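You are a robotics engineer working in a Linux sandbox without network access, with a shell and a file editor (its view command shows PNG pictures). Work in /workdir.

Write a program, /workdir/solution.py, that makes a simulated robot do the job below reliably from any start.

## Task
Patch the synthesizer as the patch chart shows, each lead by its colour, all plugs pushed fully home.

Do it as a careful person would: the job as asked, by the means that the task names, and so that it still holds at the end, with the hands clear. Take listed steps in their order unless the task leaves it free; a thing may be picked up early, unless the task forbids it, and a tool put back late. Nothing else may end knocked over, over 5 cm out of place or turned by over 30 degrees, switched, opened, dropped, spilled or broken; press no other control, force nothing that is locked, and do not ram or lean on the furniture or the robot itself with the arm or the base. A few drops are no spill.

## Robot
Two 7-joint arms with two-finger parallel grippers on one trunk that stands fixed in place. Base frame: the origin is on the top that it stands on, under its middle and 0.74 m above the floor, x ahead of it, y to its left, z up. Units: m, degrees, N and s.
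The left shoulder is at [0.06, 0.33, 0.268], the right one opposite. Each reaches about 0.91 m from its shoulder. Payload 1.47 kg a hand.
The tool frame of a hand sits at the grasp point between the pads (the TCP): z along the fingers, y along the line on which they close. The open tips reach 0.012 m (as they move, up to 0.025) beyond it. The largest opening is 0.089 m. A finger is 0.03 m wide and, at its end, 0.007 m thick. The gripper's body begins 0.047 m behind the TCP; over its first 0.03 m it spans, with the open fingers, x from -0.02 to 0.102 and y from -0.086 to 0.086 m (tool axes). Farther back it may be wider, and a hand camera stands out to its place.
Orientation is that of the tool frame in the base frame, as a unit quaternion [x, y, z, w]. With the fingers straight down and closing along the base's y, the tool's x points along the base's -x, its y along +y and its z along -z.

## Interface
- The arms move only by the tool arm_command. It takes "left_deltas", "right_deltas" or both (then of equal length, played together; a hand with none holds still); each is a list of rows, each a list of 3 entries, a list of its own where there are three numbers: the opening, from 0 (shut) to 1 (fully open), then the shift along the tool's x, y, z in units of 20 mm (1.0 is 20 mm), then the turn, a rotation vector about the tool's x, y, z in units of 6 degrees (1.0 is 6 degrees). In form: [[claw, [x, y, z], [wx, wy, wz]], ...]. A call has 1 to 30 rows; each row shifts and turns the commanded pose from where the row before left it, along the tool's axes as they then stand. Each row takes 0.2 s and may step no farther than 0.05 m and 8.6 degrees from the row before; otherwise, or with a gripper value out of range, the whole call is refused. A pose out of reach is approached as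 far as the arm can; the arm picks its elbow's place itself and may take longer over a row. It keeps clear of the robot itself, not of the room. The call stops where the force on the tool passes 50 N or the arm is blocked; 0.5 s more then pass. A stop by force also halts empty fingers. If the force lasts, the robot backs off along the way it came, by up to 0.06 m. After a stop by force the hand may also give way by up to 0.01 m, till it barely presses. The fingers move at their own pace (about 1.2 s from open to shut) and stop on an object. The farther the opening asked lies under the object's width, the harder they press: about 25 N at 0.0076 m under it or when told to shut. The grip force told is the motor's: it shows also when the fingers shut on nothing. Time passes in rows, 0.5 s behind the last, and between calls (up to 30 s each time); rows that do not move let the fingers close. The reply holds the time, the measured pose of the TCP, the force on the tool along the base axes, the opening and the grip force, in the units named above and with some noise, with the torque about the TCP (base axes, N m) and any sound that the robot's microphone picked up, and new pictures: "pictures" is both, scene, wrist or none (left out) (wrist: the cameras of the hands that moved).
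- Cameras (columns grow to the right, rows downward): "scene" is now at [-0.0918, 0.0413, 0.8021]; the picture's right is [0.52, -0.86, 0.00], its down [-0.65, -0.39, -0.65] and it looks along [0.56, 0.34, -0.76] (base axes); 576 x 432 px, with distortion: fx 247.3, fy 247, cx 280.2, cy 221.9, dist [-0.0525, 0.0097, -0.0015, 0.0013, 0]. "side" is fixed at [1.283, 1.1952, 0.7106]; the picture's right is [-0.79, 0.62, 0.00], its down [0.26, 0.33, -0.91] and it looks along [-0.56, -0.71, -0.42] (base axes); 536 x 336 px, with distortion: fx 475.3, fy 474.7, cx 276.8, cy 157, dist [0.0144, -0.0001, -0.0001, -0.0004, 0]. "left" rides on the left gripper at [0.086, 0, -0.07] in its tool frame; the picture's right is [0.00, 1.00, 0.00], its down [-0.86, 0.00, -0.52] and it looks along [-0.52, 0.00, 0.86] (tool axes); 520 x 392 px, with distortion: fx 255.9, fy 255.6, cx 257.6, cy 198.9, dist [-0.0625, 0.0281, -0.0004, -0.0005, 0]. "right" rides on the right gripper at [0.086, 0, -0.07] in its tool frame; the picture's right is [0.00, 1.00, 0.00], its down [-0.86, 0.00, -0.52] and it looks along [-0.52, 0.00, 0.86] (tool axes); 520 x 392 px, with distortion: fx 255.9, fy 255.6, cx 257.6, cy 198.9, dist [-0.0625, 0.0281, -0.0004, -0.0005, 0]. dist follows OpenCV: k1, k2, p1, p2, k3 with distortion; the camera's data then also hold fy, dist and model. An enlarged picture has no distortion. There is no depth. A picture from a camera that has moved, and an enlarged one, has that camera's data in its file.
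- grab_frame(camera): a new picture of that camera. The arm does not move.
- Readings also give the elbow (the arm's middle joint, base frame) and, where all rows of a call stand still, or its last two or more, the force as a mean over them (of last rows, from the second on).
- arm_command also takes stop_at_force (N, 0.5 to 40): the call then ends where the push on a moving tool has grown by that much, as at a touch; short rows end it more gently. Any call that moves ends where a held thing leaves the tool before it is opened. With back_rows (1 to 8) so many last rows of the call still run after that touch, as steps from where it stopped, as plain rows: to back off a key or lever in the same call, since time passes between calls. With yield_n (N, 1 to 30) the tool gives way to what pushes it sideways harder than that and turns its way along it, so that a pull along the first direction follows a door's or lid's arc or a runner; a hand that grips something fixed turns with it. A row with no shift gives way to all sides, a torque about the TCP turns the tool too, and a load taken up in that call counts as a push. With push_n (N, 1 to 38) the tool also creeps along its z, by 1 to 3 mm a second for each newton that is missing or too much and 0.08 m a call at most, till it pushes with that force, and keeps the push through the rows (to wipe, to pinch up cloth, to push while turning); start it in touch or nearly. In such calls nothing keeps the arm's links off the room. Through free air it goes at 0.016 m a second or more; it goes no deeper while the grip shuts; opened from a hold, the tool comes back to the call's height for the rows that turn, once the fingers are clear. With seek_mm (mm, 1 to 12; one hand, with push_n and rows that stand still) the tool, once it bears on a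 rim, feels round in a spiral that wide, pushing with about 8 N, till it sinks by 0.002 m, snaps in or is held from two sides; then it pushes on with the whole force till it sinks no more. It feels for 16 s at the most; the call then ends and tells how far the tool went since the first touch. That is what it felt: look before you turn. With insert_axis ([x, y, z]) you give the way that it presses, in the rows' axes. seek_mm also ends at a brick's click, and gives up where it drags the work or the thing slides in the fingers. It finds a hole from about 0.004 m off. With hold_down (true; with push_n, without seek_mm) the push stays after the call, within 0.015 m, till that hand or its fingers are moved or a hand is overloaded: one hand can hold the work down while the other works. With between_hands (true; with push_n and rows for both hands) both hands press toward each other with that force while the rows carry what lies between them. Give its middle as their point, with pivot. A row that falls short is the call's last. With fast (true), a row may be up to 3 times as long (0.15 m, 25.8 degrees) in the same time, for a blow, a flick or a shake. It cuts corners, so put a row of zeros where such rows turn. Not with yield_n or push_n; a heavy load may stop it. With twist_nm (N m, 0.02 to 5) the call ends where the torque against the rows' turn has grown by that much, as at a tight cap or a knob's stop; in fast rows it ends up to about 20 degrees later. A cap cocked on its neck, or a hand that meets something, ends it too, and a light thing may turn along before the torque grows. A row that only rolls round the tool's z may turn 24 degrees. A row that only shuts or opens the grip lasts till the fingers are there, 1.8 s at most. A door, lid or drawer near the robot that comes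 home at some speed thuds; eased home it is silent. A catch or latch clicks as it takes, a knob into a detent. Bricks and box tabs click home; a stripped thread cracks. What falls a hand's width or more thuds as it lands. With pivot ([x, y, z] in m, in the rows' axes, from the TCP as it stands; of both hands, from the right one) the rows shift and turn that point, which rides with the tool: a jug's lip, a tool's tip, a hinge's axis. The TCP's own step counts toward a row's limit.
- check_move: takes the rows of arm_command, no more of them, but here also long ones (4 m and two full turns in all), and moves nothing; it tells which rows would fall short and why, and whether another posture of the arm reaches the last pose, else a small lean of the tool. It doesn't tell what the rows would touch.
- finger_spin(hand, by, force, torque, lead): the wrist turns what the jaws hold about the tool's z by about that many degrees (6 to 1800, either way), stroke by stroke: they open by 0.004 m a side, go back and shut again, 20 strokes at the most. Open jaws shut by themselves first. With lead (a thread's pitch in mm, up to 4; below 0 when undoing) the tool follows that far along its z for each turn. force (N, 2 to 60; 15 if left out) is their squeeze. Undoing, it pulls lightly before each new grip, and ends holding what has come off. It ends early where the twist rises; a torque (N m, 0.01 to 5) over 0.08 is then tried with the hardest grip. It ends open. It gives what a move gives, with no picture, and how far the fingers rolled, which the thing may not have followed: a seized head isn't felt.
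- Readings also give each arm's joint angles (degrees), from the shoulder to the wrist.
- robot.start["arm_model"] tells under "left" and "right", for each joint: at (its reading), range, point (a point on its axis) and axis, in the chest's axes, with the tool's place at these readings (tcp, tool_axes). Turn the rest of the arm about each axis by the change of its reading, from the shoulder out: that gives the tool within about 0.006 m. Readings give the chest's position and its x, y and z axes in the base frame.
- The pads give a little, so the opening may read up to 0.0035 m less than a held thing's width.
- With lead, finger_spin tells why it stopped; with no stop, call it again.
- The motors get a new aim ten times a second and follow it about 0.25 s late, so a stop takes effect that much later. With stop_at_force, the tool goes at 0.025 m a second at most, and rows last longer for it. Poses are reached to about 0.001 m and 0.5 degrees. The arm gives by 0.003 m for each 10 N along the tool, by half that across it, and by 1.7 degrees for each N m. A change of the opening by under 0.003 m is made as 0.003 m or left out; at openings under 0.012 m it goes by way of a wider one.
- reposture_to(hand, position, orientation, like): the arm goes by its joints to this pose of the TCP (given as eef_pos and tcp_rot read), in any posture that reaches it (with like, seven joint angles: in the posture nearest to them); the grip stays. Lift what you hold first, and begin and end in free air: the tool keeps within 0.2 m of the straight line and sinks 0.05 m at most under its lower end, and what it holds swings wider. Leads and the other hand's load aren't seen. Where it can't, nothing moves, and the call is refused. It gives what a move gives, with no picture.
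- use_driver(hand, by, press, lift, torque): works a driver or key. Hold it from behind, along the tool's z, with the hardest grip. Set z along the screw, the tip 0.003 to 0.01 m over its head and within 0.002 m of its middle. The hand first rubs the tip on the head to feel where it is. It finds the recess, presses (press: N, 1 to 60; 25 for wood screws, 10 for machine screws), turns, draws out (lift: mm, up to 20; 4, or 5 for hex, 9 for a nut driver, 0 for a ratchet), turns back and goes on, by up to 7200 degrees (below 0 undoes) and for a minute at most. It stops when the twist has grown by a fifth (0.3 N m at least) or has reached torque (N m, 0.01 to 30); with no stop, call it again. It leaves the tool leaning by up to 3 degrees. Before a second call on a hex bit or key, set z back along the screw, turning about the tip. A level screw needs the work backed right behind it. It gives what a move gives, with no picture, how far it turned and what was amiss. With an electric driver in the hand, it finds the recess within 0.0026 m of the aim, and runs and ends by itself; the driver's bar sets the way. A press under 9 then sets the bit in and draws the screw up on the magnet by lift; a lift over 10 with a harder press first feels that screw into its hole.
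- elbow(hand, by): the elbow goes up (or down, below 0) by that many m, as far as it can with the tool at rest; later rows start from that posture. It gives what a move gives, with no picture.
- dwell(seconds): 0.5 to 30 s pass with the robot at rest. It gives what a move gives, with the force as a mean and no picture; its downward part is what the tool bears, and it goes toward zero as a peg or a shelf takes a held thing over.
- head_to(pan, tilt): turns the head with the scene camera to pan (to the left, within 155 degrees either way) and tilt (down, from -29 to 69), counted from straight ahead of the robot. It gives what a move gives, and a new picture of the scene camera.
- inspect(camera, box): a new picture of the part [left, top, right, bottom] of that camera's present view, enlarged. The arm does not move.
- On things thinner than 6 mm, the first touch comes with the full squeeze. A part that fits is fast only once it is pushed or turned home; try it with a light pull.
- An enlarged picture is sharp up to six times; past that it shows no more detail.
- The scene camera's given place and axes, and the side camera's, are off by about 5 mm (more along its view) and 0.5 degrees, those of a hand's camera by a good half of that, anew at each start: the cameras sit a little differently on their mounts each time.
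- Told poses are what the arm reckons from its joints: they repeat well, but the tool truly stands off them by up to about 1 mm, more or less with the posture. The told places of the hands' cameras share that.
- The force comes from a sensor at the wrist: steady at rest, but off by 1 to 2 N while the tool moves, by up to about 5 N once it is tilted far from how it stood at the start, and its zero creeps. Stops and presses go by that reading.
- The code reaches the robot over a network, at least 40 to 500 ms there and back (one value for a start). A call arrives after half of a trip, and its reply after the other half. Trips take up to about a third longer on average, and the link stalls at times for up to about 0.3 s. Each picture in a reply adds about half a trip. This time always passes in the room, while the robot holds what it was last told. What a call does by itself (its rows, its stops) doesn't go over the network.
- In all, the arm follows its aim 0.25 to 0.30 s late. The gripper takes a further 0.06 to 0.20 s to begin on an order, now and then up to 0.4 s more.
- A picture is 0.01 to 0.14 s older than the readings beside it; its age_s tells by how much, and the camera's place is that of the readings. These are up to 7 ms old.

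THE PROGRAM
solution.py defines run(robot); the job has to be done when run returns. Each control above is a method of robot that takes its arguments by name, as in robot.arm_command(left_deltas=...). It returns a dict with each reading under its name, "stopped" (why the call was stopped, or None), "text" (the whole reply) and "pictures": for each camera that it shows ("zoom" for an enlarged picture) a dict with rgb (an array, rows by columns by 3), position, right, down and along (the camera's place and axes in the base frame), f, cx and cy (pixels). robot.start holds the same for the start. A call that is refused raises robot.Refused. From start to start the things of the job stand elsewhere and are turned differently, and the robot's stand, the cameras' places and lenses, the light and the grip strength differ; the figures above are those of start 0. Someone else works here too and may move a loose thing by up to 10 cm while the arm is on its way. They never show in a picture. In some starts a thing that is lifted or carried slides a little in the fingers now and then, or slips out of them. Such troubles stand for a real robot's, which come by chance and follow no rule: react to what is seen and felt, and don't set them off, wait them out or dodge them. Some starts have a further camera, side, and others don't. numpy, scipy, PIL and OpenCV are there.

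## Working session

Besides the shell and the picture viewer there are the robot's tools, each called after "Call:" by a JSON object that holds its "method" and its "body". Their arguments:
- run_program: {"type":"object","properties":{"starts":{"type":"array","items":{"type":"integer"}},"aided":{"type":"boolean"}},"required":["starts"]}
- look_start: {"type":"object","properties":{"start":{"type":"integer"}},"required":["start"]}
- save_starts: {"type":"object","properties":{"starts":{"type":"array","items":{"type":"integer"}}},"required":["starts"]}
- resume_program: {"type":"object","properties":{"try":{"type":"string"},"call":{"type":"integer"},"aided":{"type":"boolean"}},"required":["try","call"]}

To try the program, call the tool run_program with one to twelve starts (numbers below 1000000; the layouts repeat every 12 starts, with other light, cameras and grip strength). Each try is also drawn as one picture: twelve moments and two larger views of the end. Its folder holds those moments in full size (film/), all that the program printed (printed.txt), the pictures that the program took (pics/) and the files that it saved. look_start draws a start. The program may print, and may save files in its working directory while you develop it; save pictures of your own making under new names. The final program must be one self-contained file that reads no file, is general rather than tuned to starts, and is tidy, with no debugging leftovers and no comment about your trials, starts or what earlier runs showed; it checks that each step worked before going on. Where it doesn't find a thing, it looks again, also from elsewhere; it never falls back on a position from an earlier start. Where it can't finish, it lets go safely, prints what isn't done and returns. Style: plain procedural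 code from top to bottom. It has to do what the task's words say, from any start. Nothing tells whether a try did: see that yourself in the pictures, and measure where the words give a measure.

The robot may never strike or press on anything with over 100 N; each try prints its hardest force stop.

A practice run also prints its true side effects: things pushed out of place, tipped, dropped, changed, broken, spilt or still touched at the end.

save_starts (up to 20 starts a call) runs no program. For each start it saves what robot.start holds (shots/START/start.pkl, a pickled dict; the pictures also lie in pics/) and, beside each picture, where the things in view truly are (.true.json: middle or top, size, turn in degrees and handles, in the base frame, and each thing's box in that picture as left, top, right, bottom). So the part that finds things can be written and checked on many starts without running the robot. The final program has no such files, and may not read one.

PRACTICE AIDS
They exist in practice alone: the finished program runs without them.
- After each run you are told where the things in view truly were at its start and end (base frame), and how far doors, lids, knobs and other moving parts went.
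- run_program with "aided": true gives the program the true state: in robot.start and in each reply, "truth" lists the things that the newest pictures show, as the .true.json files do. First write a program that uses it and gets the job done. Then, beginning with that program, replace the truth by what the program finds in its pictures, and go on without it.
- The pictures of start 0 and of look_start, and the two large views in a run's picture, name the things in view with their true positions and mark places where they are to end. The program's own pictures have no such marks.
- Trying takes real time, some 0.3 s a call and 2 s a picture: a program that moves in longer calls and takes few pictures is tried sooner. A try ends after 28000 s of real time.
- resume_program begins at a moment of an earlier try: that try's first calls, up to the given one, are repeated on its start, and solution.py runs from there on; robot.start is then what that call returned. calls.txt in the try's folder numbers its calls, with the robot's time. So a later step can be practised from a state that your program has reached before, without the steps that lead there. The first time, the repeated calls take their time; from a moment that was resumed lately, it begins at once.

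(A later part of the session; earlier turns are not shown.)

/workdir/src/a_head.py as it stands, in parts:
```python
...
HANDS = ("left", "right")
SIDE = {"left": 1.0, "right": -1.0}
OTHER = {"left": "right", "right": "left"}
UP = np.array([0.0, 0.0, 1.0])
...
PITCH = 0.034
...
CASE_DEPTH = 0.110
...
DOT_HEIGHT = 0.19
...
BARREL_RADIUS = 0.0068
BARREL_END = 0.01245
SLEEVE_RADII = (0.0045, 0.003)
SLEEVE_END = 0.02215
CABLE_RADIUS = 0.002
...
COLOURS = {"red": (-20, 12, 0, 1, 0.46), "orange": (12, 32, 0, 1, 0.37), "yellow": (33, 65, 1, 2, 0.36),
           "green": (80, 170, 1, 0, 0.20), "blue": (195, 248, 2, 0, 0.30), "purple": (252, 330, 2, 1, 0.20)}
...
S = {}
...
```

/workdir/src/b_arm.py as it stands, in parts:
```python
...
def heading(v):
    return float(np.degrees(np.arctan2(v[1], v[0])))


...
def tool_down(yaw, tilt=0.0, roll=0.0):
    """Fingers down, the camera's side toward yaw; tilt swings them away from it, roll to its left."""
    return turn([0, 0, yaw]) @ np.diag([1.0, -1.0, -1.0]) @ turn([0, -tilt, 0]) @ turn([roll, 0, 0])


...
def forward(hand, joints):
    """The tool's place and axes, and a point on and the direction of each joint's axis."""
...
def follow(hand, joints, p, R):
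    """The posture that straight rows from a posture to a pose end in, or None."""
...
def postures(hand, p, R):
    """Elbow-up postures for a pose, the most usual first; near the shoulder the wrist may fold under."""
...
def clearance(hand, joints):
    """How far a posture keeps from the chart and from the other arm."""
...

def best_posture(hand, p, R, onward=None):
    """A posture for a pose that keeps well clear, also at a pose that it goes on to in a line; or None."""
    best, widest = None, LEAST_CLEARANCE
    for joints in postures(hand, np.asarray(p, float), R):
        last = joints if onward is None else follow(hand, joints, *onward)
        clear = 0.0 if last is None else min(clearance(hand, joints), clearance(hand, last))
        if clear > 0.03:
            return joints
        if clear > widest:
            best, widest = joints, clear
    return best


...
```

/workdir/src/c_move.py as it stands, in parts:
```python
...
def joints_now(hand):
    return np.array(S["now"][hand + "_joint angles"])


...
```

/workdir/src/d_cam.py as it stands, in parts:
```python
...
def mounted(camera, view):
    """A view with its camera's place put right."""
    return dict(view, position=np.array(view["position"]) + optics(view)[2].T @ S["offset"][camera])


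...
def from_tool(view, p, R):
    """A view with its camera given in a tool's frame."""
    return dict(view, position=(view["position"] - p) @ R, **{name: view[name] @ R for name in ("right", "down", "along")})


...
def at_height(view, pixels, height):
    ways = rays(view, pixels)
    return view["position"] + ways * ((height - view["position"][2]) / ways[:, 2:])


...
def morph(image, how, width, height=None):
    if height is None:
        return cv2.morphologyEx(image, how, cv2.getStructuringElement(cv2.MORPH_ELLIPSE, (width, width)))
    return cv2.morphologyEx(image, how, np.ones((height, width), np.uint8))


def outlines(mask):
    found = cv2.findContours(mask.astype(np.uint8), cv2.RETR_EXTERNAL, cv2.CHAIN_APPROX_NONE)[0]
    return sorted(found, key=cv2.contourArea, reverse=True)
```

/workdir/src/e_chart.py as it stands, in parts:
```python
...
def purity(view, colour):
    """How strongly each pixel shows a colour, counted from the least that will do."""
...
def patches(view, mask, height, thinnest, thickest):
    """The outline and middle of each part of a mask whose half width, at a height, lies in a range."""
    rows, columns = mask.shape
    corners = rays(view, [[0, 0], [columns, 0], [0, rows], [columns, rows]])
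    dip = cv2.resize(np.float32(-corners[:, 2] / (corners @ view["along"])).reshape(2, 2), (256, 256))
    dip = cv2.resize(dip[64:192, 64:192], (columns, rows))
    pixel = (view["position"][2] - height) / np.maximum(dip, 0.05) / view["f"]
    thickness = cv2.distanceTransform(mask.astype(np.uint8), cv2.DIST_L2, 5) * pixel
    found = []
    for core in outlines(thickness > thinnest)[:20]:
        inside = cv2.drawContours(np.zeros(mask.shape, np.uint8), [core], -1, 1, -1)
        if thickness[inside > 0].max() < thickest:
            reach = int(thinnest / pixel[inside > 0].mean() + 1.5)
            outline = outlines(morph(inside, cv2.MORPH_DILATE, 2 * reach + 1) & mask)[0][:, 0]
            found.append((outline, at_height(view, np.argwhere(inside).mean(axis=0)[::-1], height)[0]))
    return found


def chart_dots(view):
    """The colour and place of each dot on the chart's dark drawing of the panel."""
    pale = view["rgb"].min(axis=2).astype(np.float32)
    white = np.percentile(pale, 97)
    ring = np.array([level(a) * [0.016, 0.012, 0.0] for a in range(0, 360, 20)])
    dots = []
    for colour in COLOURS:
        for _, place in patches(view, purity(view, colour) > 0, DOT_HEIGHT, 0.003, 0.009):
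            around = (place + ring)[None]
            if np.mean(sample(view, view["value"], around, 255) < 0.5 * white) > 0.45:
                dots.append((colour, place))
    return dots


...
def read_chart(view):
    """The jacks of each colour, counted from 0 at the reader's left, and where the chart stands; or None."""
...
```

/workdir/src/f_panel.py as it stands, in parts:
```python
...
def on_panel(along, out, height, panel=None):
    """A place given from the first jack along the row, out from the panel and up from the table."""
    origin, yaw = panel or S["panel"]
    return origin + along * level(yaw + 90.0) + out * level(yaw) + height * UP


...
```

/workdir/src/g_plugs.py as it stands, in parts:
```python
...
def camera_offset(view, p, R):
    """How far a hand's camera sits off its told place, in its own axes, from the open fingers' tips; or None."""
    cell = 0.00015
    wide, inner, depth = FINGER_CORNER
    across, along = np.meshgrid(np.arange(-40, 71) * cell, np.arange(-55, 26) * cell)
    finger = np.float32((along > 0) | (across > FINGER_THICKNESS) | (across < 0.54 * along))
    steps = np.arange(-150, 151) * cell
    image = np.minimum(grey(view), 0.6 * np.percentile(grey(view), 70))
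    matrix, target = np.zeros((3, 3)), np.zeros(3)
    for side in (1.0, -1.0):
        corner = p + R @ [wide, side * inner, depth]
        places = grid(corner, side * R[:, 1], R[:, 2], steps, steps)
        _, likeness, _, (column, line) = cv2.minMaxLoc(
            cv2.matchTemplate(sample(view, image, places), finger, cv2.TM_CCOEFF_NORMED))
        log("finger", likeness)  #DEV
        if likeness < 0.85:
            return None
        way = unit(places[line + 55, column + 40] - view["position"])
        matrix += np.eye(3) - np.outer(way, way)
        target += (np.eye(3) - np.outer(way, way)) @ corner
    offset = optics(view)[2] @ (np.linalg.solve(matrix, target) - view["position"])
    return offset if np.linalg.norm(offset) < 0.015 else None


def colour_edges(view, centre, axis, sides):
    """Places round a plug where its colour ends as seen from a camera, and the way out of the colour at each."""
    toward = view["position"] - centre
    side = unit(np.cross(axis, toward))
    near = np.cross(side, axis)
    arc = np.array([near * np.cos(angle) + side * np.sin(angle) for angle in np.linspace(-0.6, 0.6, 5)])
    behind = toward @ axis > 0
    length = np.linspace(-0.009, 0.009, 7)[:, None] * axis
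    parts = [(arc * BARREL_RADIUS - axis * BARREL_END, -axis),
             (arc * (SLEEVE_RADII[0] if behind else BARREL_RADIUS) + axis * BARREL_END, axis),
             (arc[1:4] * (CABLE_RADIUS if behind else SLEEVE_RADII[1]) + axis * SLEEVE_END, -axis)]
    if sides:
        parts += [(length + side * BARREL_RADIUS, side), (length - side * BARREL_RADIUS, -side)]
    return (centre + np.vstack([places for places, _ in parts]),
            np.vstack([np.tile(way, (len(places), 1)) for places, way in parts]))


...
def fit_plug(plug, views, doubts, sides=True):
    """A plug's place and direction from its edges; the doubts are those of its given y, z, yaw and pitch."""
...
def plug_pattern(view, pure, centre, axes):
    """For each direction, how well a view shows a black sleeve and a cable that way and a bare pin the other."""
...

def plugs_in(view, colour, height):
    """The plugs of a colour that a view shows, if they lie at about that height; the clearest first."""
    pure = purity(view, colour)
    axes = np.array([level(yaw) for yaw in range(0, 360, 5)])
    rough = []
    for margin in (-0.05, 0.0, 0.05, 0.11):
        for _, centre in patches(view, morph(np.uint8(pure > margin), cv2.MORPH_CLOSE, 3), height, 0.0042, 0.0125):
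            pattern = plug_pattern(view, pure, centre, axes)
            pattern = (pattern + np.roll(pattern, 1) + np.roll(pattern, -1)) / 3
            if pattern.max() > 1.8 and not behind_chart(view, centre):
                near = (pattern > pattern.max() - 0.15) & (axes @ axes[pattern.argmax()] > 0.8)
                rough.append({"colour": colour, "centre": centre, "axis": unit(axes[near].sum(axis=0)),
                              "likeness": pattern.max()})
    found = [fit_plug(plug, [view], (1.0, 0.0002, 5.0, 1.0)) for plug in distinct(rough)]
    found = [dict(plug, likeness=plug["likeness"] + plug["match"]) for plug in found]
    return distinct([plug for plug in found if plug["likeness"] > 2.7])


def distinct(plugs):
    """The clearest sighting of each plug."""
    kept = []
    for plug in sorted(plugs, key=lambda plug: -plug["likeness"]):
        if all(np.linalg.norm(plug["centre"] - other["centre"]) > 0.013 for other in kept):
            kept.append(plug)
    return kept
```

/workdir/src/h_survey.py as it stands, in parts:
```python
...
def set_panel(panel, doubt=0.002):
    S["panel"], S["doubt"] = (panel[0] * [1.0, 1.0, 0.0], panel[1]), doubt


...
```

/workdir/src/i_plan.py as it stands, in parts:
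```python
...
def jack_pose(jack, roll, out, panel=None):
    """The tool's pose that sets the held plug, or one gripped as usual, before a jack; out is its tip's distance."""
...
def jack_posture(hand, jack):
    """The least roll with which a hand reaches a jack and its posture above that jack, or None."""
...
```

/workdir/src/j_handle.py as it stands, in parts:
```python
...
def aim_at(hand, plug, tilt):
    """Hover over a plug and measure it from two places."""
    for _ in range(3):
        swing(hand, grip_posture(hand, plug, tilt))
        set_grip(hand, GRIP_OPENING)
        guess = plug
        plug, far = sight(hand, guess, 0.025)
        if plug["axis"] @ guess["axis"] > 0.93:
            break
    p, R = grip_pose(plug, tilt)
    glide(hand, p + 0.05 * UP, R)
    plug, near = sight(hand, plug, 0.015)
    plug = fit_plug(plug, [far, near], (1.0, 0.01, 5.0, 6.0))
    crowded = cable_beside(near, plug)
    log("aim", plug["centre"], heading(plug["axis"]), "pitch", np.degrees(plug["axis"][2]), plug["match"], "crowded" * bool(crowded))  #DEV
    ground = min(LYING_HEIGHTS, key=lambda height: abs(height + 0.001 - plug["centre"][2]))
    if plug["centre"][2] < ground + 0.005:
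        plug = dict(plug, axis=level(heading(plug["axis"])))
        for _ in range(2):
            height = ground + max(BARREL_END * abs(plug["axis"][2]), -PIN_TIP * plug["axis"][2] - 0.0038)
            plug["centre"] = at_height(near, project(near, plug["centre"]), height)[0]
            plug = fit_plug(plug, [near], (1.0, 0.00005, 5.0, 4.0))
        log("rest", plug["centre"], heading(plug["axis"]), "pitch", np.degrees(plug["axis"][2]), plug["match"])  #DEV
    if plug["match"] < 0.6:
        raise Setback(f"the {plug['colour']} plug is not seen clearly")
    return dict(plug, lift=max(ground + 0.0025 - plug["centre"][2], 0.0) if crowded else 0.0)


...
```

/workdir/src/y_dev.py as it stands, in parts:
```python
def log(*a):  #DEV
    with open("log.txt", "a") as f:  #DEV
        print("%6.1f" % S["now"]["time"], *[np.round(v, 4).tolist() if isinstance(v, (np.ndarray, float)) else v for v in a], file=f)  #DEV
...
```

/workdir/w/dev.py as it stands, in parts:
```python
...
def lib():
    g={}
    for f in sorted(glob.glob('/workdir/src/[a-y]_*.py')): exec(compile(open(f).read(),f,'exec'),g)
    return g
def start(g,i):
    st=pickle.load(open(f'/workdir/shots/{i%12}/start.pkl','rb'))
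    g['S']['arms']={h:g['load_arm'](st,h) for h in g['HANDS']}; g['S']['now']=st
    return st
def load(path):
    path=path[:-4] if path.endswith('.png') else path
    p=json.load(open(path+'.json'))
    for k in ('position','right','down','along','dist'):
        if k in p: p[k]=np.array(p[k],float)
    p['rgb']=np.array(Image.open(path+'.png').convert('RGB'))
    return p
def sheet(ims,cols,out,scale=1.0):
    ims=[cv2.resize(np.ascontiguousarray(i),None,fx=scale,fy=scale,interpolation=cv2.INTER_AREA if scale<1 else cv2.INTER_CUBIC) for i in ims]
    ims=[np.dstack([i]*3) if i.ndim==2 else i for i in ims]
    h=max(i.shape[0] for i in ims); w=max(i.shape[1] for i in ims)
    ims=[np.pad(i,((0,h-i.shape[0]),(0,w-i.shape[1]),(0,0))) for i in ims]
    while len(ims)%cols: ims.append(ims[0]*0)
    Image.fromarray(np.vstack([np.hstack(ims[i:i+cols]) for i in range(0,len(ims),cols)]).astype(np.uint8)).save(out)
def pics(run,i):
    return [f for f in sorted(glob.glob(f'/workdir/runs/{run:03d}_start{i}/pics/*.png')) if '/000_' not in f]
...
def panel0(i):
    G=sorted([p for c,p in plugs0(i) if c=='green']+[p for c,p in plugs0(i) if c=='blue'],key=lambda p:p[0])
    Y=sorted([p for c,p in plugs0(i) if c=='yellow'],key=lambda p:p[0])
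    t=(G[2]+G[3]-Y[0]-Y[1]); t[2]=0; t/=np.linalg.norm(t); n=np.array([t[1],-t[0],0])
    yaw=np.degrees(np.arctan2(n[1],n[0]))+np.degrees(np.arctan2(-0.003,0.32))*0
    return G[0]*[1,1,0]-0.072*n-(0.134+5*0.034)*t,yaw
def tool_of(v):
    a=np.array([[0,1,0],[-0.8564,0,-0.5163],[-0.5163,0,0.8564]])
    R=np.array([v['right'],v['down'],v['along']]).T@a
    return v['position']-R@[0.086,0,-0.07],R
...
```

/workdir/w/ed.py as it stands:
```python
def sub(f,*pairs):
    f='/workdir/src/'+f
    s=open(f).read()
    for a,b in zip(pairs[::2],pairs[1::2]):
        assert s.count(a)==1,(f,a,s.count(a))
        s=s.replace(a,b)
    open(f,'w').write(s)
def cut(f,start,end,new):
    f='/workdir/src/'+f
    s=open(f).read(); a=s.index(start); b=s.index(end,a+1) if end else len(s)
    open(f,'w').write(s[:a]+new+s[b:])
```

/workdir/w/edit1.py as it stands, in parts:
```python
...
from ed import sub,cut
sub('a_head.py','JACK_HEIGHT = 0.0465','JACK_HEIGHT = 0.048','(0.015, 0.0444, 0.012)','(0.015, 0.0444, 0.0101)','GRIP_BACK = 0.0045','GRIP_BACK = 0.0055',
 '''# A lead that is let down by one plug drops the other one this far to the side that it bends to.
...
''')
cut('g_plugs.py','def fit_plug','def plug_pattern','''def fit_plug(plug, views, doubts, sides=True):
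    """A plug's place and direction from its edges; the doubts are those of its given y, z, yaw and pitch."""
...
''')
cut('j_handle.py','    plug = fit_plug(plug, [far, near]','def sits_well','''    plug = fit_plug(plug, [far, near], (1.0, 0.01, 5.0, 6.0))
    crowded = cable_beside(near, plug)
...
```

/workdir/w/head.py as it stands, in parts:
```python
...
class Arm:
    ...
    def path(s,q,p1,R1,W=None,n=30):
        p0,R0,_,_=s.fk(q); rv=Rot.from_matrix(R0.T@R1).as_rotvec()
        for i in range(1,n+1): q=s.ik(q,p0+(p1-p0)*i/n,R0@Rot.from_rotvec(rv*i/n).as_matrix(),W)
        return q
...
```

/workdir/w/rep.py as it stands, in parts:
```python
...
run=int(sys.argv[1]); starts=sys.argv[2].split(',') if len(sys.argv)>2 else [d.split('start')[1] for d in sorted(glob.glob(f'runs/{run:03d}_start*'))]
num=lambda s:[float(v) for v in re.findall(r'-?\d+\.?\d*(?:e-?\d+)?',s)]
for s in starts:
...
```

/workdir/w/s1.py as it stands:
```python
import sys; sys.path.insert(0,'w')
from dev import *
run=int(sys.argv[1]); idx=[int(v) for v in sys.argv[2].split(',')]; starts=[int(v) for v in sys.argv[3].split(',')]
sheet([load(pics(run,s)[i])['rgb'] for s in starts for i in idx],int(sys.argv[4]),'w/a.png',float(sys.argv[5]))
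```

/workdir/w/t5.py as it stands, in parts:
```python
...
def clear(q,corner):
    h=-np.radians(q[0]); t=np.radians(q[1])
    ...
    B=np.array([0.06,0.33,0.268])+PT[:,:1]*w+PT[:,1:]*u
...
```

View /workdir/runs/014_start113/film.png

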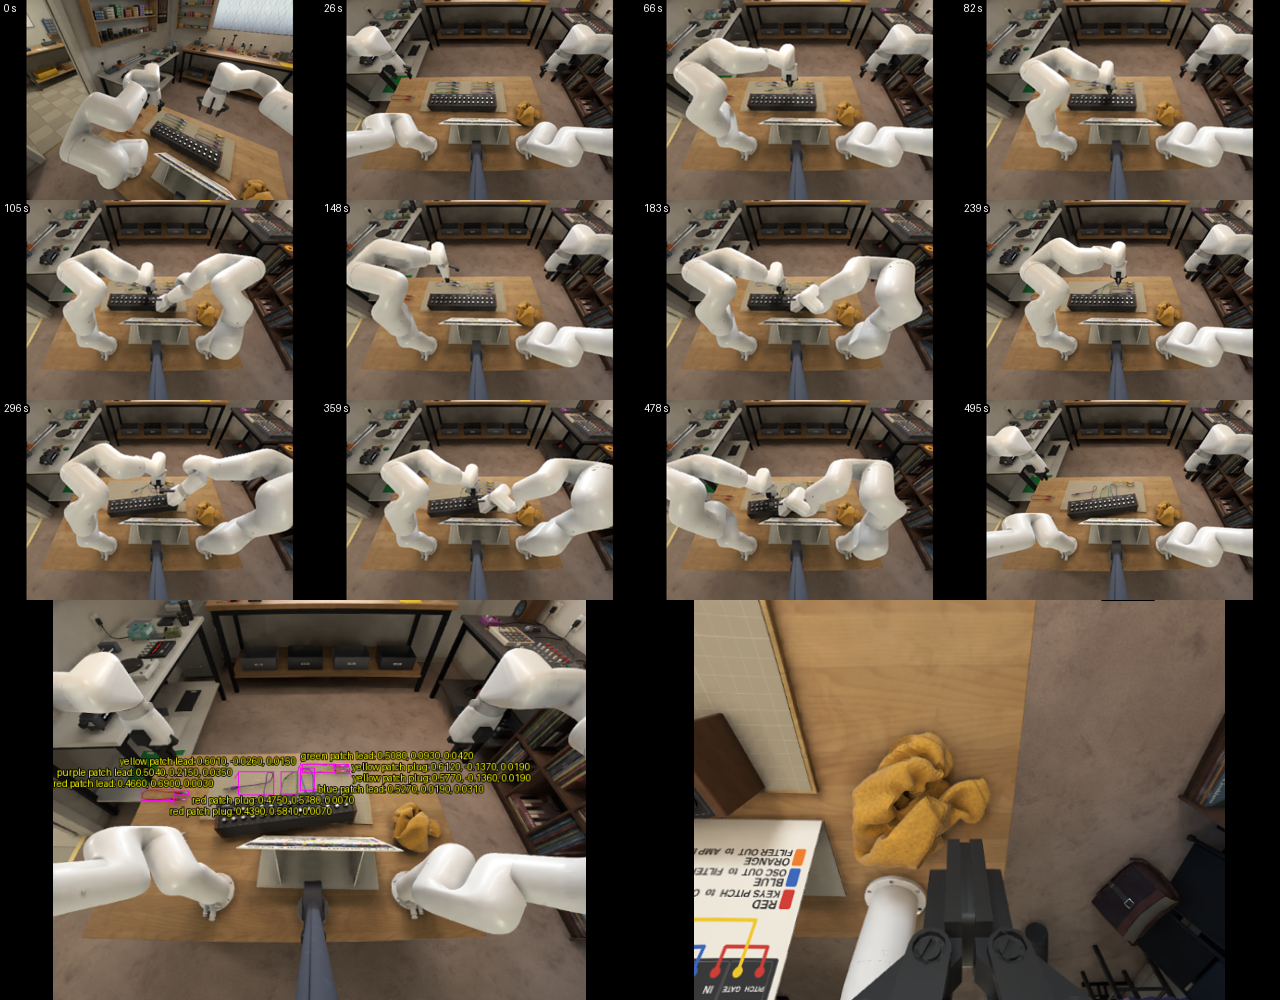

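```bash
cd /workdir && cat > w/t25.py <<'EOF'
import sys,re; sys.path.insert(0,'w')
from dev import *
g=lib(); g['log']=lambda *a: 0; globals().update(g)
num=lambda s:[float(v) for v in re.findall(r'-?\d+\.?\d*(?:e-?\d+)?',s)]
res=[]
for s in range(108,116):
    P=pics(14,s); S['offset']={h:np.zeros(3) for h in HANDS}; first=False
    for l in open(f'runs/014_start{s}/log.txt'):
        w=l.split()
        if w[1]=='offset' and 'None' not in l: S['offset'][w[2]]=np.array(num(l)[1:])
        if w[1]=='JOB': colour,hand=w[2],w[3]; first=True
        if 'pic' in w: k=int(w[-1])
        if w[1]=='held':
            v=load(P[k]); p,R=tool_of(v); v=from_tool(mounted(hand,v),p,R)
            if first: depth=p[2]-0.019
            plug=dict(colour=colour,centre=np.array([-0.005,0,depth]),axis=np.array([1.,0,0]))
            f=fit_plug(plug,[v],(1e-5,1e-5,0.01,0.01),sides=False); m=f['misses']*1e3
            h=fit_plug(plug,[v],(1e-5,1e-5,0.01,20),sides=False)
            res.append([first,np.median(m[:5]),np.median(m[5:10]),np.median(m[10:]),np.degrees(h['axis'][2]),list(COLOURS).index(colour)]); first=False
res=np.array(res,float)
for f in (1,0):
  for c in (3,4,5):
    r=res[(res[:,0]==f)&(res[:,5]==c)]; print(f,c,len(r),np.median(r,0)[1:5],r.std(0)[1:5])
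EOF
python3 w/t25.py
cat > w/t26.py <<'EOF'
import sys,re; sys.path.insert(0,'w')
from dev import *
g=lib(); g['log']=lambda *a: 0; globals().update(g)
num=lambda s:[float(v) for v in re.findall(r'-?\d+\.?\d*(?:e-?\d+)?',s)]
for s in (109,111,113,114):
    st=start(g,s); S['now']=dict(st); chart=read_chart(load(pics(14,s)[1]))[1]; pend=None
    for l in open(f'runs/014_start{s}/log.txt'):
        w=l.split()
        if w[1]=='swing' and float(w[3])<0.008: pend=(w[2],float(w[3]),float(w[0]))
        if w[1][0]=='#' and w[2] in('rep','arm'):
            h={'L':'left','R':'right'}[w[3]]; n=num(l.split(None,4)[4]); q=np.array(n[3:10])
            if pend:
                a=joints_now(h); S.pop('chart',0); c1=[clearance(h,a+(q-a)*t) for t in np.linspace(0,1,12)]
                S['chart']=chart; c2=[clearance(h,a+(q-a)*t) for t in np.linspace(0,1,12)]
                print(s,pend,'dt %.1f'%(float(w[0])-pend[2]),n[:3],'arm %.3f at %d'%(min(c1),np.argmin(c1)),'all %.3f at %d'%(min(c2),np.argmin(c2)),q); pend=None
            S['now'][h+'_joint angles']=q
EOF
python3 w/t26.py
```

```text
1 3 16 [-0.2992 -0.0379  0.1252  1.1556] [0.1338 0.0517 0.0684 0.472 ]
1 4 16 [-0.325  -0.0106  0.1772  1.2395] [0.174  0.0369 0.0645 0.5839]
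1 5 8 [-0.5532 -0.001   0.1912  2.0333] [0.1385 0.0269 0.1259 0.6034]
0 3 16 [-0.3154 -0.0081  0.2132  1.3881] [0.1333 0.0643 0.1171 0.499 ]
0 4 16 [-0.3783 -0.015   0.2142  1.6071] [0.2504 0.0415 0.0989 0.891 ]
0 5 8 [-0.5171 -0.0335  0.4295  2.4304] [0.1385 0.0304 0.1803 0.6164]
109 ('right', 0.0034, 168.6) dt 2.7 [0.3022, -0.0094, 0.1898] arm 0.000 at 9 all 0.000 at 9 [ 34. -22.   9. 152.  54.  38. -91.]
109 ('right', 0.0056, 352.2) dt 2.6 [0.3076, -0.1107, 0.1894] arm 0.006 at 9 all 0.006 at 9 [ 50. -38. -25. 162.  25.  40. -84.]
109 ('left', -0.0302, 449.9) dt 3.8 [0.2925, 0.1652, 0.1893] arm -0.035 at 9 all -0.035 at 9 [  49.  -15.  -45.  145. -146.  -45.   74.]
109 ('left', -0.0468, 492.7) dt 4.5 [0.4199, 0.4598, 0.2999] arm -0.042 at 2 all -0.042 at 2 [ 46. -34. -51. 122. -27.  81.   5.]
111 ('right', -0.0241, 99.3) dt 3.5 [0.311, 0.0124, 0.1902] arm -0.026 at 10 all -0.026 at 10 [  41.    2.  -10.  129. -129.  -38.   86.]
111 ('right', -0.0194, 389.8) dt 3.4 [0.3022, -0.0201, 0.1896] arm -0.023 at 10 all -0.023 at 10 [  48.   -2.  -20.  135. -130.  -38.   84.]
113 ('right', -0.0276, 85.2) dt 3.2 [0.2934, 0.0061, 0.1892] arm -0.027 at 10 all -0.027 at 10 [  68.    0.  -37.  132. -129.  -38.   85.]
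113 ('right', -0.0246, 256.6) dt 3.6 [0.2908, -0.062, 0.19] arm -0.035 at 10 all -0.035 at 10 [  32.   -6.  -12.  140. -130.  -42.   76.]
113 ('right', -0.004, 341.9) dt 2.7 [0.281, -0.0146, 0.19] arm -0.010 at 9 all -0.010 at 9 [ 34. -26.  10. 155.  54.  39. -91.]
113 ('right', 0.0042, 447.5) dt 2.4 [0.2621, 0.1248, 0.1895] arm 0.002 at 10 all 0.002 at 10 [ 69.  -5.  -5. 139.  49.  22. -75.]
114 ('right', -0.0369, 262.4) dt 3.3 [0.2976, -0.0289, 0.1893] arm -0.039 at 10 all -0.039 at 10 [  60.   -1.  -35.  134. -131.  -41.   78.]
114 ('right', -0.0335, 340.4) dt 3.4 [0.296, 0.0052, 0.1898] arm -0.036 at 10 all -0.036 at 10 [  76.    2.  -46.  131. -127.  -41.   80.]
```

```bash
cd /workdir && grep "#229\|#23[0-2]\|#26[0-4]" runs/014_start113/log.txt | cut -c1-130; grep "#260" runs/014_start113/log.txt | cut -c400-900; python3 - <<'EOF'
import sys; sys.path.insert(0,'w')
from dev import *
ims=[np.array(Image.open(f'runs/014_start113/film/{n}.png').convert('RGB')) for n in ('08_296s','09_359s')]
print(ims[0].shape)
ims+= [load(pics(14,113)[k])['rgb'] for k in (57,58)]
sheet(ims,2,'w/a.png',1.1)
EOF
```

```text
 260.2    #229 rep R [0.2908, -0.062, 0.19] [32, -6, -12, 140, -130, -42, 76] F [1.0, -2.2, -1.1] 0.0  
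 261.4    #230 arm R [0.2913, -0.062, 0.1354] [31, 0, -14, 147, -117, -37, 56] F [1.1, -1.9, -0.9] 0.0  
 264.2    #231 arm R [0.2914, -0.0606, 0.0802] [29, 9, -13, 153, -97, -35, 30] F [1.0, -1.6, -0.6] 0.0  
 266.2    #232 arm R [0.3028, -0.0609, 0.0802] [28, 10, -14, 151, -98, -36, 32] F [0.6, -1.8, -0.7] 0.0 stopped in row 7 (right ha
 289.8    #260 arm L [0.439, -0.0127, 0.066] [-107, -24, 149, 117, 16, 43, 30] F [-11.0, 8.8, 1.3] 0.0163 stopped in row 1 (right 
 291.4    #261 arm L [0.4392, -0.0127, 0.066] [-107, -24, 148, 117, 16, 43, 30] F [0.3, 0.1, 0.2] 0.0218  ['stops so far: 1, the h
 292.9    #262 arm L [0.443, -0.0179, 0.0997] [-105, -21, 146, 116, 14, 45, 30] F [0.4, -0.3, -0.3] 0.0218  ['stops so far: 1, the
 293.7    #263 arm R [0.2885, -0.0601, 0.0796] [29, 9, -13, 154, -96, -35, 29] F [1.3, -2.0, -0.6] 0.0  ['stops so far: 1, the har
 294.9    #264 arm R [0.2887, -0.061, 0.1897] [31, -6, -10, 140, -131, -42, 76] F [1.1, -2.1, -1.2] 0.0  ['stops so far: 1, the ha
s are from after the stop); the commanded pose is now the measured one']
(400, 640, 3)
```

View /workdir/w/a.png

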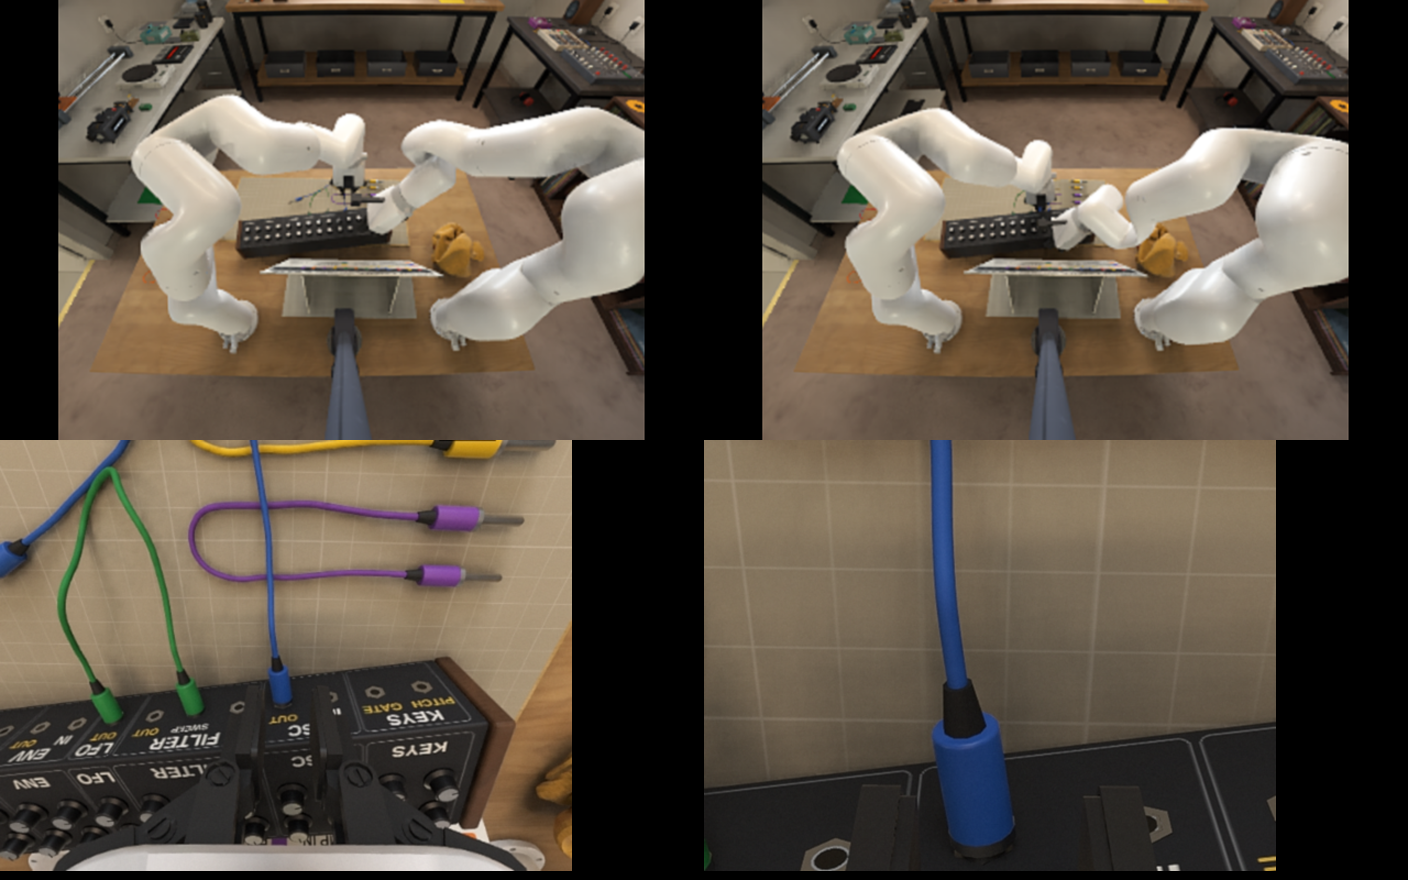

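```bash
cd /workdir && grep -h "finger" runs/014*/log.txt | awk '{printf "%s ",$3}'; echo; cat w/t21.py; cat > w/edit2.py <<'EOF'
import sys; sys.path.insert(0,'w')
from ed import sub,cut
sub('a_head.py','BARREL_END = 0.01245','BARREL_ENDS = (-0.0129, 0.01245)','SLEEVE_END = 0.02215','SLEEVE_END = 0.0224')
sub('g_plugs.py','arc * BARREL_RADIUS - axis * BARREL_END,','arc * BARREL_RADIUS + axis * BARREL_ENDS[0],','+ axis * BARREL_END, axis)','+ axis * BARREL_ENDS[1], axis)')
sub('j_handle.py','max(BARREL_END *','max(BARREL_ENDS[1] *')
sub('e_chart.py','"""The outline and middle of each part of a mask whose half width, at a height, lies in a range."""','"""The places, at a height, in the core of each part of a mask whose half width lies in a range."""',
'''            reach = int(thinnest / pixel[inside > 0].mean() + 1.5)
            outline = outlines(morph(inside, cv2.MORPH_DILATE, 2 * reach + 1) & mask)[0][:, 0]
            found.append((outline, at_height(view, np.argwhere(inside).mean(axis=0)[::-1], height)[0]))
''','''            found.append(at_height(view, np.argwhere(inside)[:, ::-1], height))
''','''        for _, place in patches(view, purity(view, colour) > 0, DOT_HEIGHT, 0.003, 0.009):
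            around = (place + ring)[None]
''','''        for core in patches(view, purity(view, colour) > 0, DOT_HEIGHT, 0.003, 0.009):
            place = core.mean(axis=0)
            around = (place + ring)[None]
''')
sub('g_plugs.py','''        for _, centre in patches(view, morph(np.uint8(pure > margin), cv2.MORPH_CLOSE, 3), height, 0.0042, 0.0125):
            pattern = plug_pattern(view, pure, centre, axes)
''','''        for centre in barrel_places(view, pure > margin, height):
            pattern = plug_pattern(view, pure, centre, axes)
''','def plugs_in(','''def barrel_places(view, mask, height):
    """Places where a barrel's middle may be; a patch as large as two plugs that touch gives several."""
    places = []
    for core in patches(view, morph(np.uint8(mask), cv2.MORPH_CLOSE, 3), height, 0.0042, 0.017):
        places.append(core.mean(axis=0))
        cells = np.unique(np.round(core[:, :2] / 0.003), axis=0) * 0.003
        if 30 < len(cells) < 110:
            places += list(np.c_[cells, np.full(len(cells), height)])
    return places


def plugs_in(''','> 0.013 for other in kept','> 0.011 for other in kept')
EOF
python3 w/edit2.py; cat > w/t27.py <<'EOF'
import sys,time; sys.path.insert(0,'w')
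from dev import *
g=lib(); g['log']=lambda *a: 0; globals().update(g)
S['chart']=read_chart(load(pics(13,120)[1]))[1]
for k in (10,48,59,77,88,51,52,63):
    v=load(pics(13,120)[k]); t0=time.time()
    print(k,[(p['centre'][:2].round(3).tolist(),round(heading(p['axis'])),round(p['likeness'],2)) for p in plugs_in(v,'blue',0.019)],round(time.time()-t0,2),[len(np.unique(np.round(c[:,:2]/0.003),axis=0)) for c in patches(v,morph(np.uint8(purity(v,'blue')>0),cv2.MORPH_CLOSE,3),0.019,0.0042,0.017)])
EOF
python3 w/t27.py
```

```text
0.842 0.9005 0.9036 0.9239 0.9389 0.899 0.9235 0.8186 0.8134 0.8246 0.916 0.9488 0.9263 0.86 0.8364 0.8767 0.8828 0.8942 0.8779 0.9178 0.9345 0.8896 0.8992 0.9361 0.9554 0.8517 0.8687 0.8293 0.9382 0.9238 0.9179 0.8863 0.9084 0.929 0.947 0.9172 
import sys; sys.path.insert(0,'w')
from dev import *
g=lib(); L=[]; g['log']=lambda *a: L.append(a); globals().update(g)
from collections import Counter,defaultdict
C=Counter(); E=defaultdict(list); ims=[]; FA=[]
import time; t0=time.time()
for run,starts,idx in ((11,range(108,120),(2,3,4,5,7,12,16,20)),):
  for s in starts:
    P=pics(run,s); T=all_plugs(s); S['chart']=read_chart(load(pics(11,108+s%12)[11]))[1]
    for i in idx:
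        v=load(P[i]); H,W=v['rgb'].shape[:2]
        for c in COLOURS:
            F=plugs_in(v,c,0.013); used=set()
            for k,p,t in T:
                if k!=c: continue
                px=project(v,np.array([p-0.04*t,p+0.035*t]))
                vis=(px>0).all() and (px<[W,H]).all()
                d=[np.linalg.norm(f['centre']-p) for f in F]
                if d and min(d)<0.021:
                    j=int(np.argmin(d)); used.add(j); e=wrap(heading(F[j]['axis'])-heading(t))
                    if vis: E[run,i].append((abs(e),F[j]['likeness'],F[j]['match'])); C[run,i,'hit']+=1
                    if abs(e)>25 and vis: C[run,i,'yaw']+=1; ims.append((v,p,'yaw %d %s'%(e,c)))
                elif vis:
                    x,y=project(v,p).astype(int)
                    if i in(1,2,3) or v['value'][y,x]>45: C[run,i,'miss']+=1; ims.append((v,p,'miss '+c))
            for j,f in enumerate(F):
                if j not in used: C[run,i,'false']+=1; ims.append((v,f['centre'],'F %.1f %.2f %s'%(f['likeness'],f['match'],c)))
for k in E: print(k,[C[k+(w,)] for w in('hit','miss','false','yaw')],np.percentile(np.array(E[k])[:,0],[50,90,100]).round(0),np.percentile(np.array(E[k])[:,1],[0,10,50]).round(2),np.percentile(np.array(E[k])[:,2],[0,10,50]).round(2))
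print(len(ims),time.time()-t0)
out=[]
for v,p,t in ims[::max(1,len(ims)//96)][:96]:
    x,y=project(v,p); r=0.06*v['f']/((p-v['position'])@v['along'])
    im=cv2.warpAffine(v['rgb'],np.array([[70/r,0,70-70/r*x],[0,70/r,70-70/r*y]]),(140,140)); cv2.putText(im,t,(2,12),0,0.4,(0,255,255)); out.append(im)
sheet(out,12,'w/a.png')
10 [([0.597, 0.193], 89, np.float32(3.5)), ([0.633, 0.194], 89, np.float32(3.5))] 0.1 [21, 20]
48 [([0.596, 0.194], 89, np.float32(3.5)), ([0.619, 0.204], 69, np.float32(3.31))] 0.11 [22, 11]
59 [([0.598, 0.194], 82, np.float32(3.43)), ([0.618, 0.206], 70, np.float32(3.35))] 0.28 [46]
77 [([0.598, 0.194], 82, np.float32(3.39)), ([0.618, 0.206], 71, np.float32(3.35))] 0.31 [48]
88 [([0.608, 0.197], 91, np.float32(3.29)), ([0.626, 0.202], 76, np.float32(3.2))] 0.3 [55]
51 [([0.617, 0.205], 70, np.float32(3.5)), ([0.594, 0.195], 92, np.float32(2.89))] 0.08 [15, 17]
52 [] 0.03 [6, 5]
63 [] 0.02 [22]
```

```bash
cd /workdir && python3 w/t21.py && python3 w/s1.py 14 2,3,4,5 110 4 0.65 && cp w/a.png w/b.png && python3 w/s1.py 14 2,3,4 108,111 3 0.65
```

```text
(11, 2) [48, 0, 0, 0] [1. 4. 8.] [3.2  3.24 3.5 ] [0.7  0.74 1.  ]
(11, 3) [48, 0, 0, 0] [1. 3. 4.] [3.47 3.5  3.5 ] [1. 1. 1.]
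(11, 4) [56, 0, 3, 0] [1. 3. 8.] [3.14 3.27 3.44] [1. 1. 1.]
(11, 7) [57, 12, 2, 1] [ 1.  4. 35.] [2.87 3.44 3.5 ] [0.74 1.   1.  ]
(11, 12) [70, 7, 13, 7] [  1.  24. 176.] [2.83 3.08 3.5 ] [0.56 0.88 1.  ]
(11, 16) [43, 2, 1, 0] [ 2.  5. 15.] [2.99 3.36 3.44] [0.63 0.9  1.  ]
(11, 20) [46, 5, 0, 0] [ 2.  6. 15.] [3.09 3.24 3.44] [0.63 0.8  1.  ]
(11, 5) [6, 2, 0, 0] [0. 1. 1.] [3.5 3.5 3.5] [1. 1. 1.]
55 44.53521275520325
```

View /workdir/w/b.png

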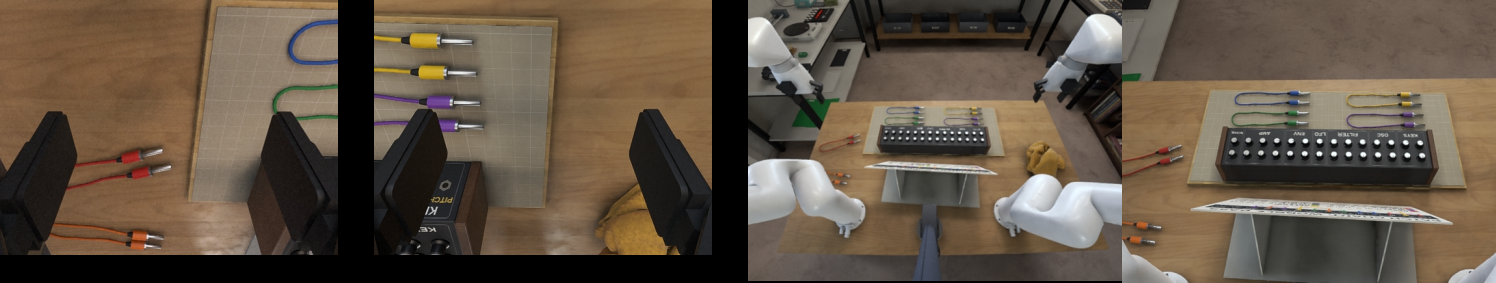

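```bash
cd /workdir && python3 w/s1.py 14 3,4,5 109 3 0.8 && cat > w/t28.py <<'EOF'
import sys,re; sys.path.insert(0,'w')
from dev import *
src=open('src/g_plugs.py').read().replace('likeness < 0.85','likeness < 0.6')
g=lib(); L=[]; g['log']=lambda *a: L.append(round(a[1],2)); exec(src,g); globals().update(g)
for s,ks in ((109,(3,4,5)),(108,(2,3)),(111,(2,3)),(114,(2,3))):
    for k in ks:
        v=load(pics(14,s)[k]); L.clear(); o=camera_offset(v,*tool_of(v)); print(s,k,L,None if o is None else (o*1e3).round(1))
EOF
python3 w/t28.py
```

```text
109 3 [0.82, 0.82] [-0.6  3.2  3. ]
109 4 [0.82, 0.78] [-0.7  3.1  2.9]
109 5 [0.83, 0.78] [-0.7  3.1  2.9]
108 2 [0.85, 0.91] [1.7 1.9 6. ]
108 3 [0.9, 0.91] [1.7 1.9 6. ]
111 2 [0.84, 0.88] [3.1 2.2 3.1]
111 3 [0.88, 0.89] [3.1 2.3 3.3]
114 2 [0.84, 0.95] [ 0.5  1.6 -0.8]
114 3 [0.94, 0.93] [ 0.5  1.7 -0.9]
```

View /workdir/w/a.png

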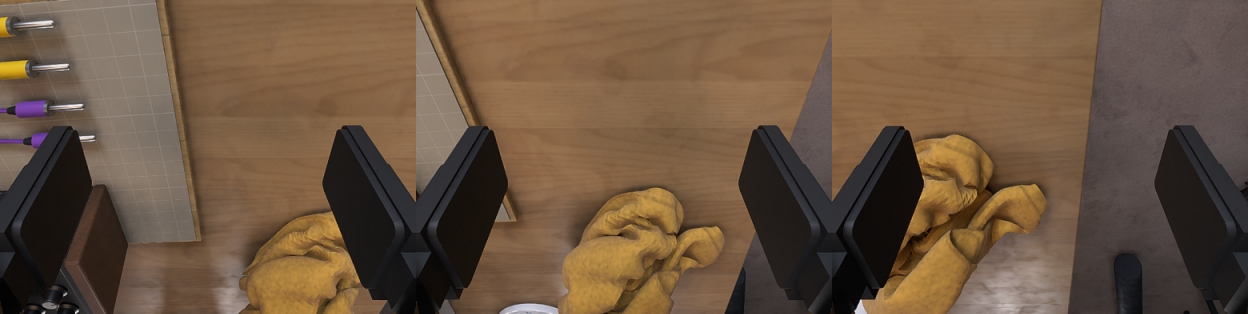

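```bash
cd /workdir && cat > w/edit3.py <<'EOF'
import sys; sys.path.insert(0,'w')
from ed import sub,cut
sub('g_plugs.py','likeness < 0.85','likeness < 0.74')
sub('b_arm.py','def best_posture(','''def way_clearance(hand, start, end):
    """How far a swing between two postures keeps from the chart, the other arm and the knobs."""
    steps = [start + (end - start) * share for share in np.linspace(0.1, 1.0, 10)]
    return min(min(clearance(hand, joints), forward(hand, joints)[0][2] - 0.125) for joints in steps)


def detour(hand, start, end):
    """The postures to swing through; where it is tight, the wrist turns earlier or later than the arm."""
    best, widest = [end], way_clearance(hand, start, end)
    for arm, wrist in ((0.5, 1.0), (0.3, 0.8), (0.0, 0.7), (0.8, 0.3), (1.0, 0.5), (0.5, 0.0), (0.0, 1.0), (1.0, 0.0)):
        if widest > 0.008:
            break
        between = start + (end - start) * np.repeat([arm, wrist], [4, 3])
        clear = min(way_clearance(hand, start, between), way_clearance(hand, between, end))
        if clear > widest + 0.004:
            best, widest = [between, end], clear
    log("swing", hand, widest, len(best))  #DEV
    return best


def best_posture(''')
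EOF
python3 w/edit3.py; cat > w/t26.py <<'EOF'
import sys,re; sys.path.insert(0,'w')
from dev import *
g=lib(); L=[]; g['log']=lambda *a: L.append(a); globals().update(g)
num=lambda s:[float(v) for v in re.findall(r'-?\d+\.?\d*(?:e-?\d+)?',s)]
for s in range(108,116):
    st=start(g,s); S['now']=dict(st); S['chart']=read_chart(load(pics(14,s)[1]))[1]; out=[]
    for l in open(f'runs/014_start{s}/log.txt'):
        w=l.split()
        if w[1][0]=='#' and w[2] in('rep','arm'):
            h={'L':'left','R':'right'}[w[3]]; n=num(l.split(None,4)[4]); q=np.array(n[3:10])
            if w[2]=='rep' and float(w[0])>10:
                a=joints_now(h); c=way_clearance(h,a,q)
                if c<=0.008:
                    d=detour(h,a,q); out.append('%s%s %.0f>%.0f%s'%(w[1],h[0],c*1e3,L[-1][2]*1e3,'' if len(d)==1 else str(forward(h,d[0])[0].round(2))))
            S['now'][h+'_joint angles']=q
    print(s,out)
EOF
python3 w/t26.py
```

```text
108 ['#145r 1>16[ 0.32 -0.12  0.18]', '#226r -5>17[ 0.3  -0.19  0.16]', '#298r -26>11[ 0.41 -0.09  0.35]']
109 ['#72r 2>32[ 0.29 -0.22  0.17]', '#148r 2>21[ 0.31 -0.17  0.19]', '#309r 5>35[ 0.3  -0.24  0.17]', '#396l -32>14[0.38 0.19 0.3 ]', '#440l -54>2[0.38 0.2  0.3 ]']
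110 ['#65r -40>2[ 0.4  -0.16  0.32]', '#139r -34>10[ 0.41 -0.11  0.33]', '#290r 6>31[ 0.29 -0.26  0.17]', '#372l -26>29[0.38 0.17 0.32]', '#406l -48>21[0.38 0.17 0.32]']
111 ['#68r -26>8[ 0.43 -0.08  0.36]', '#233r 2>18[ 0.3  -0.18  0.15]', '#302r -26>15[ 0.41 -0.09  0.35]']
112 ['#138r -4>26[ 0.29 -0.22  0.17]', '#377l -45>-4[0.42 0.1  0.35]', '#419l -47>-5[0.41 0.09 0.35]']
113 ['#69r -28>9[ 0.42 -0.08  0.34]', '#229r -37>4[ 0.4  -0.11  0.35]', '#305r -8>10[ 0.29 -0.18  0.19]', '#400r 2>22[ 0.3  -0.06  0.18]']
114 ['#69r 6>33[ 0.29 -0.15  0.17]', '#224r -41>2[ 0.41 -0.1   0.34]', '#296r -39>4[ 0.41 -0.08  0.35]']
115 ['#68r -8>19[ 0.29 -0.22  0.17]', '#143r -12>10[ 0.3  -0.17  0.18]', '#225r 7>31[ 0.29 -0.26  0.17]', '#305r 1>29[ 0.29 -0.24  0.17]', '#381l 6>30[0.29 0.27 0.17]']
```

```bash
cd /workdir && cat > w/t29.py <<'EOF'
import sys,time; sys.path.insert(0,'w')
from dev import *
g=lib(); L=[]; g['log']=lambda *a: L.append(a); globals().update(g)
for i in (0,1,4,5,8,10):
    st=start(g,i); S.update(home={},tried=[],held=None); S['now']=dict(st)
    rest={h:next(postures(h,np.array([0.42,0.46*SIDE[h],0.3]),tool_down(0))) for h in HANDS}
    S['jacks'],S['chart']=read_chart(load(pics(11,108+i)[11])); set_panel(panel0(i)); print(i,S['panel'][0][:2].round(2))
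    for h in HANDS:
      o=OTHER[h]; out=[]
      for jack in range(12):
        for k in HANDS: S['now'][k+'_joint angles']=rest[k]
        r=jack_posture(h,jack)
        if r is None: continue
        S['now'][h+'_joint angles']=follow(h,r[1],*jack_pose(jack,r[0],-0.02)); res=''
        if S['now'][h+'_joint angles'] is None: out.append('%d:X'%jack); continue
        for tilt,z in ((-35,0.08),(-45,0.088),(-22,0.08)):
            R=tool_down(S['panel'][1]-90*SIDE[o],tilt); got='-'
            for a in (0,0.03,-0.03,0.06,-0.06):
                p=on_panel(np.clip(jack*PITCH+a*SIDE[o],0,13*PITCH)+0.02*SIDE[o],-CASE_DEPTH-0.027,z)
                c=[min(clearance(o,q),clearance(o,f)) for q in postures(o,p+0.11*UP,R) if abs(q[4])<100 for f in [follow(o,q,p,R)] if f is not None]
                if c and max(c)>0.016: got='%d'%(a*100); break
            res+=got+'/'
        out.append('%d:%s'%(jack,res[:-1]))
      print('  ',h,' '.join(out))
EOF
python3 w/t29.py
```

```text
0 [ 0.45 -0.13]
   left 0:0/0/0 1:0/0/0 2:0/0/0 3:0/0/3 4:0/0/3 5:3/0/3 6:3/3/3 7:3/3/6 8:6/3/6 9:6/6/6 10:6/6/- 11:-/6/-
   right 0:6/3/6 1:3/3/6 2:3/3/3 3:3/0/3 4:0/0/3 5:0/0/3 6:0/0/0 7:0/0/0 8:0/0/0 9:0/0/3 10:0/0/0 11:0/0/0
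1 [ 0.46 -0.22]
   left 0:0/0/0 1:0/0/0 2:0/0/0 3:0/0/0 4:0/0/0 5:0/0/0 6:0/0/0 7:0/0/0 8:0/0/3 9:3/0/3 10:3/3/3 11:3/3/6
   right 0:-/-/- 1:6/6/- 2:6/6/6 3:6/3/6 4:3/3/6 5:3/3/6 6:3/3/3 7:3/0/3 8:0/0/3 9:0/0/0 10:0/0/0 11:-3/-/0
4 [ 0.45 -0.3 ]
   left 1:0/0/0 2:0/0/0 3:0/0/0 4:0/0/0 5:0/0/0 6:0/0/0 7:0/0/0 8:0/0/0 9:0/0/3 10:0/0/3 11:3/0/3
   right 0:-/-/- 1:-/-/- 2:-/6/- 3:6/6/- 4:6/6/6 5:6/3/6 6:3/3/6 7:3/3/3 8:3/0/3 9:0/0/3 10:0/0/3 11:0/0/0
5 [ 0.43 -0.12]
   left 0:0/0/0 1:0/0/3 2:0/0/3 3:0/0/3 4:0/0/3 5:3/0/3 6:3/3/6 7:3/3/6 8:6/3/6 9:6/6/6 10:6/6/- 11:-/6/-
   right 0:3/3/6 1:3/0/3 2:0/0/3 3:0/0/3 4:0/0/0 5:-/-3/0 6:-/-/0 7:-/-/- 8:-/-/- 9:-/-/- 10:-/3/- 11:6/0/-
8 [ 0.43 -0.09]
   left 0:0/0/0 1:0/0/0 2:0/0/0 3:0/0/3 4:0/0/3 5:3/0/3 6:3/3/6 7:3/3/6 8:6/3/6 9:6/6/6 10:-/6/- 11:-/6/-
   right 0:3/3/3 1:3/0/3 2:0/0/3 3:0/0/0 4:0/0/0 5:0/0/0 6:0/0/0 7:0/0/0 8:0/3/0 9:0/0/0 10:0/0/0 11:0/0/0
10 [ 0.45 -0.29]
   left 1:0/0/0 2:0/0/0 3:0/0/3 4:0/0/0 5:0/0/0 6:0/0/3 7:0/0/3 8:3/0/3 9:3/3/3 10:3/3/6 11:3/3/6
   right 0:-/-/- 1:-/-/- 2:6/6/- 3:6/6/- 4:6/3/6 5:3/3/6 6:3/3/6 7:3/3/3 8:3/0/3 9:0/0/3 10:0/0/3 11:0/0/0
```

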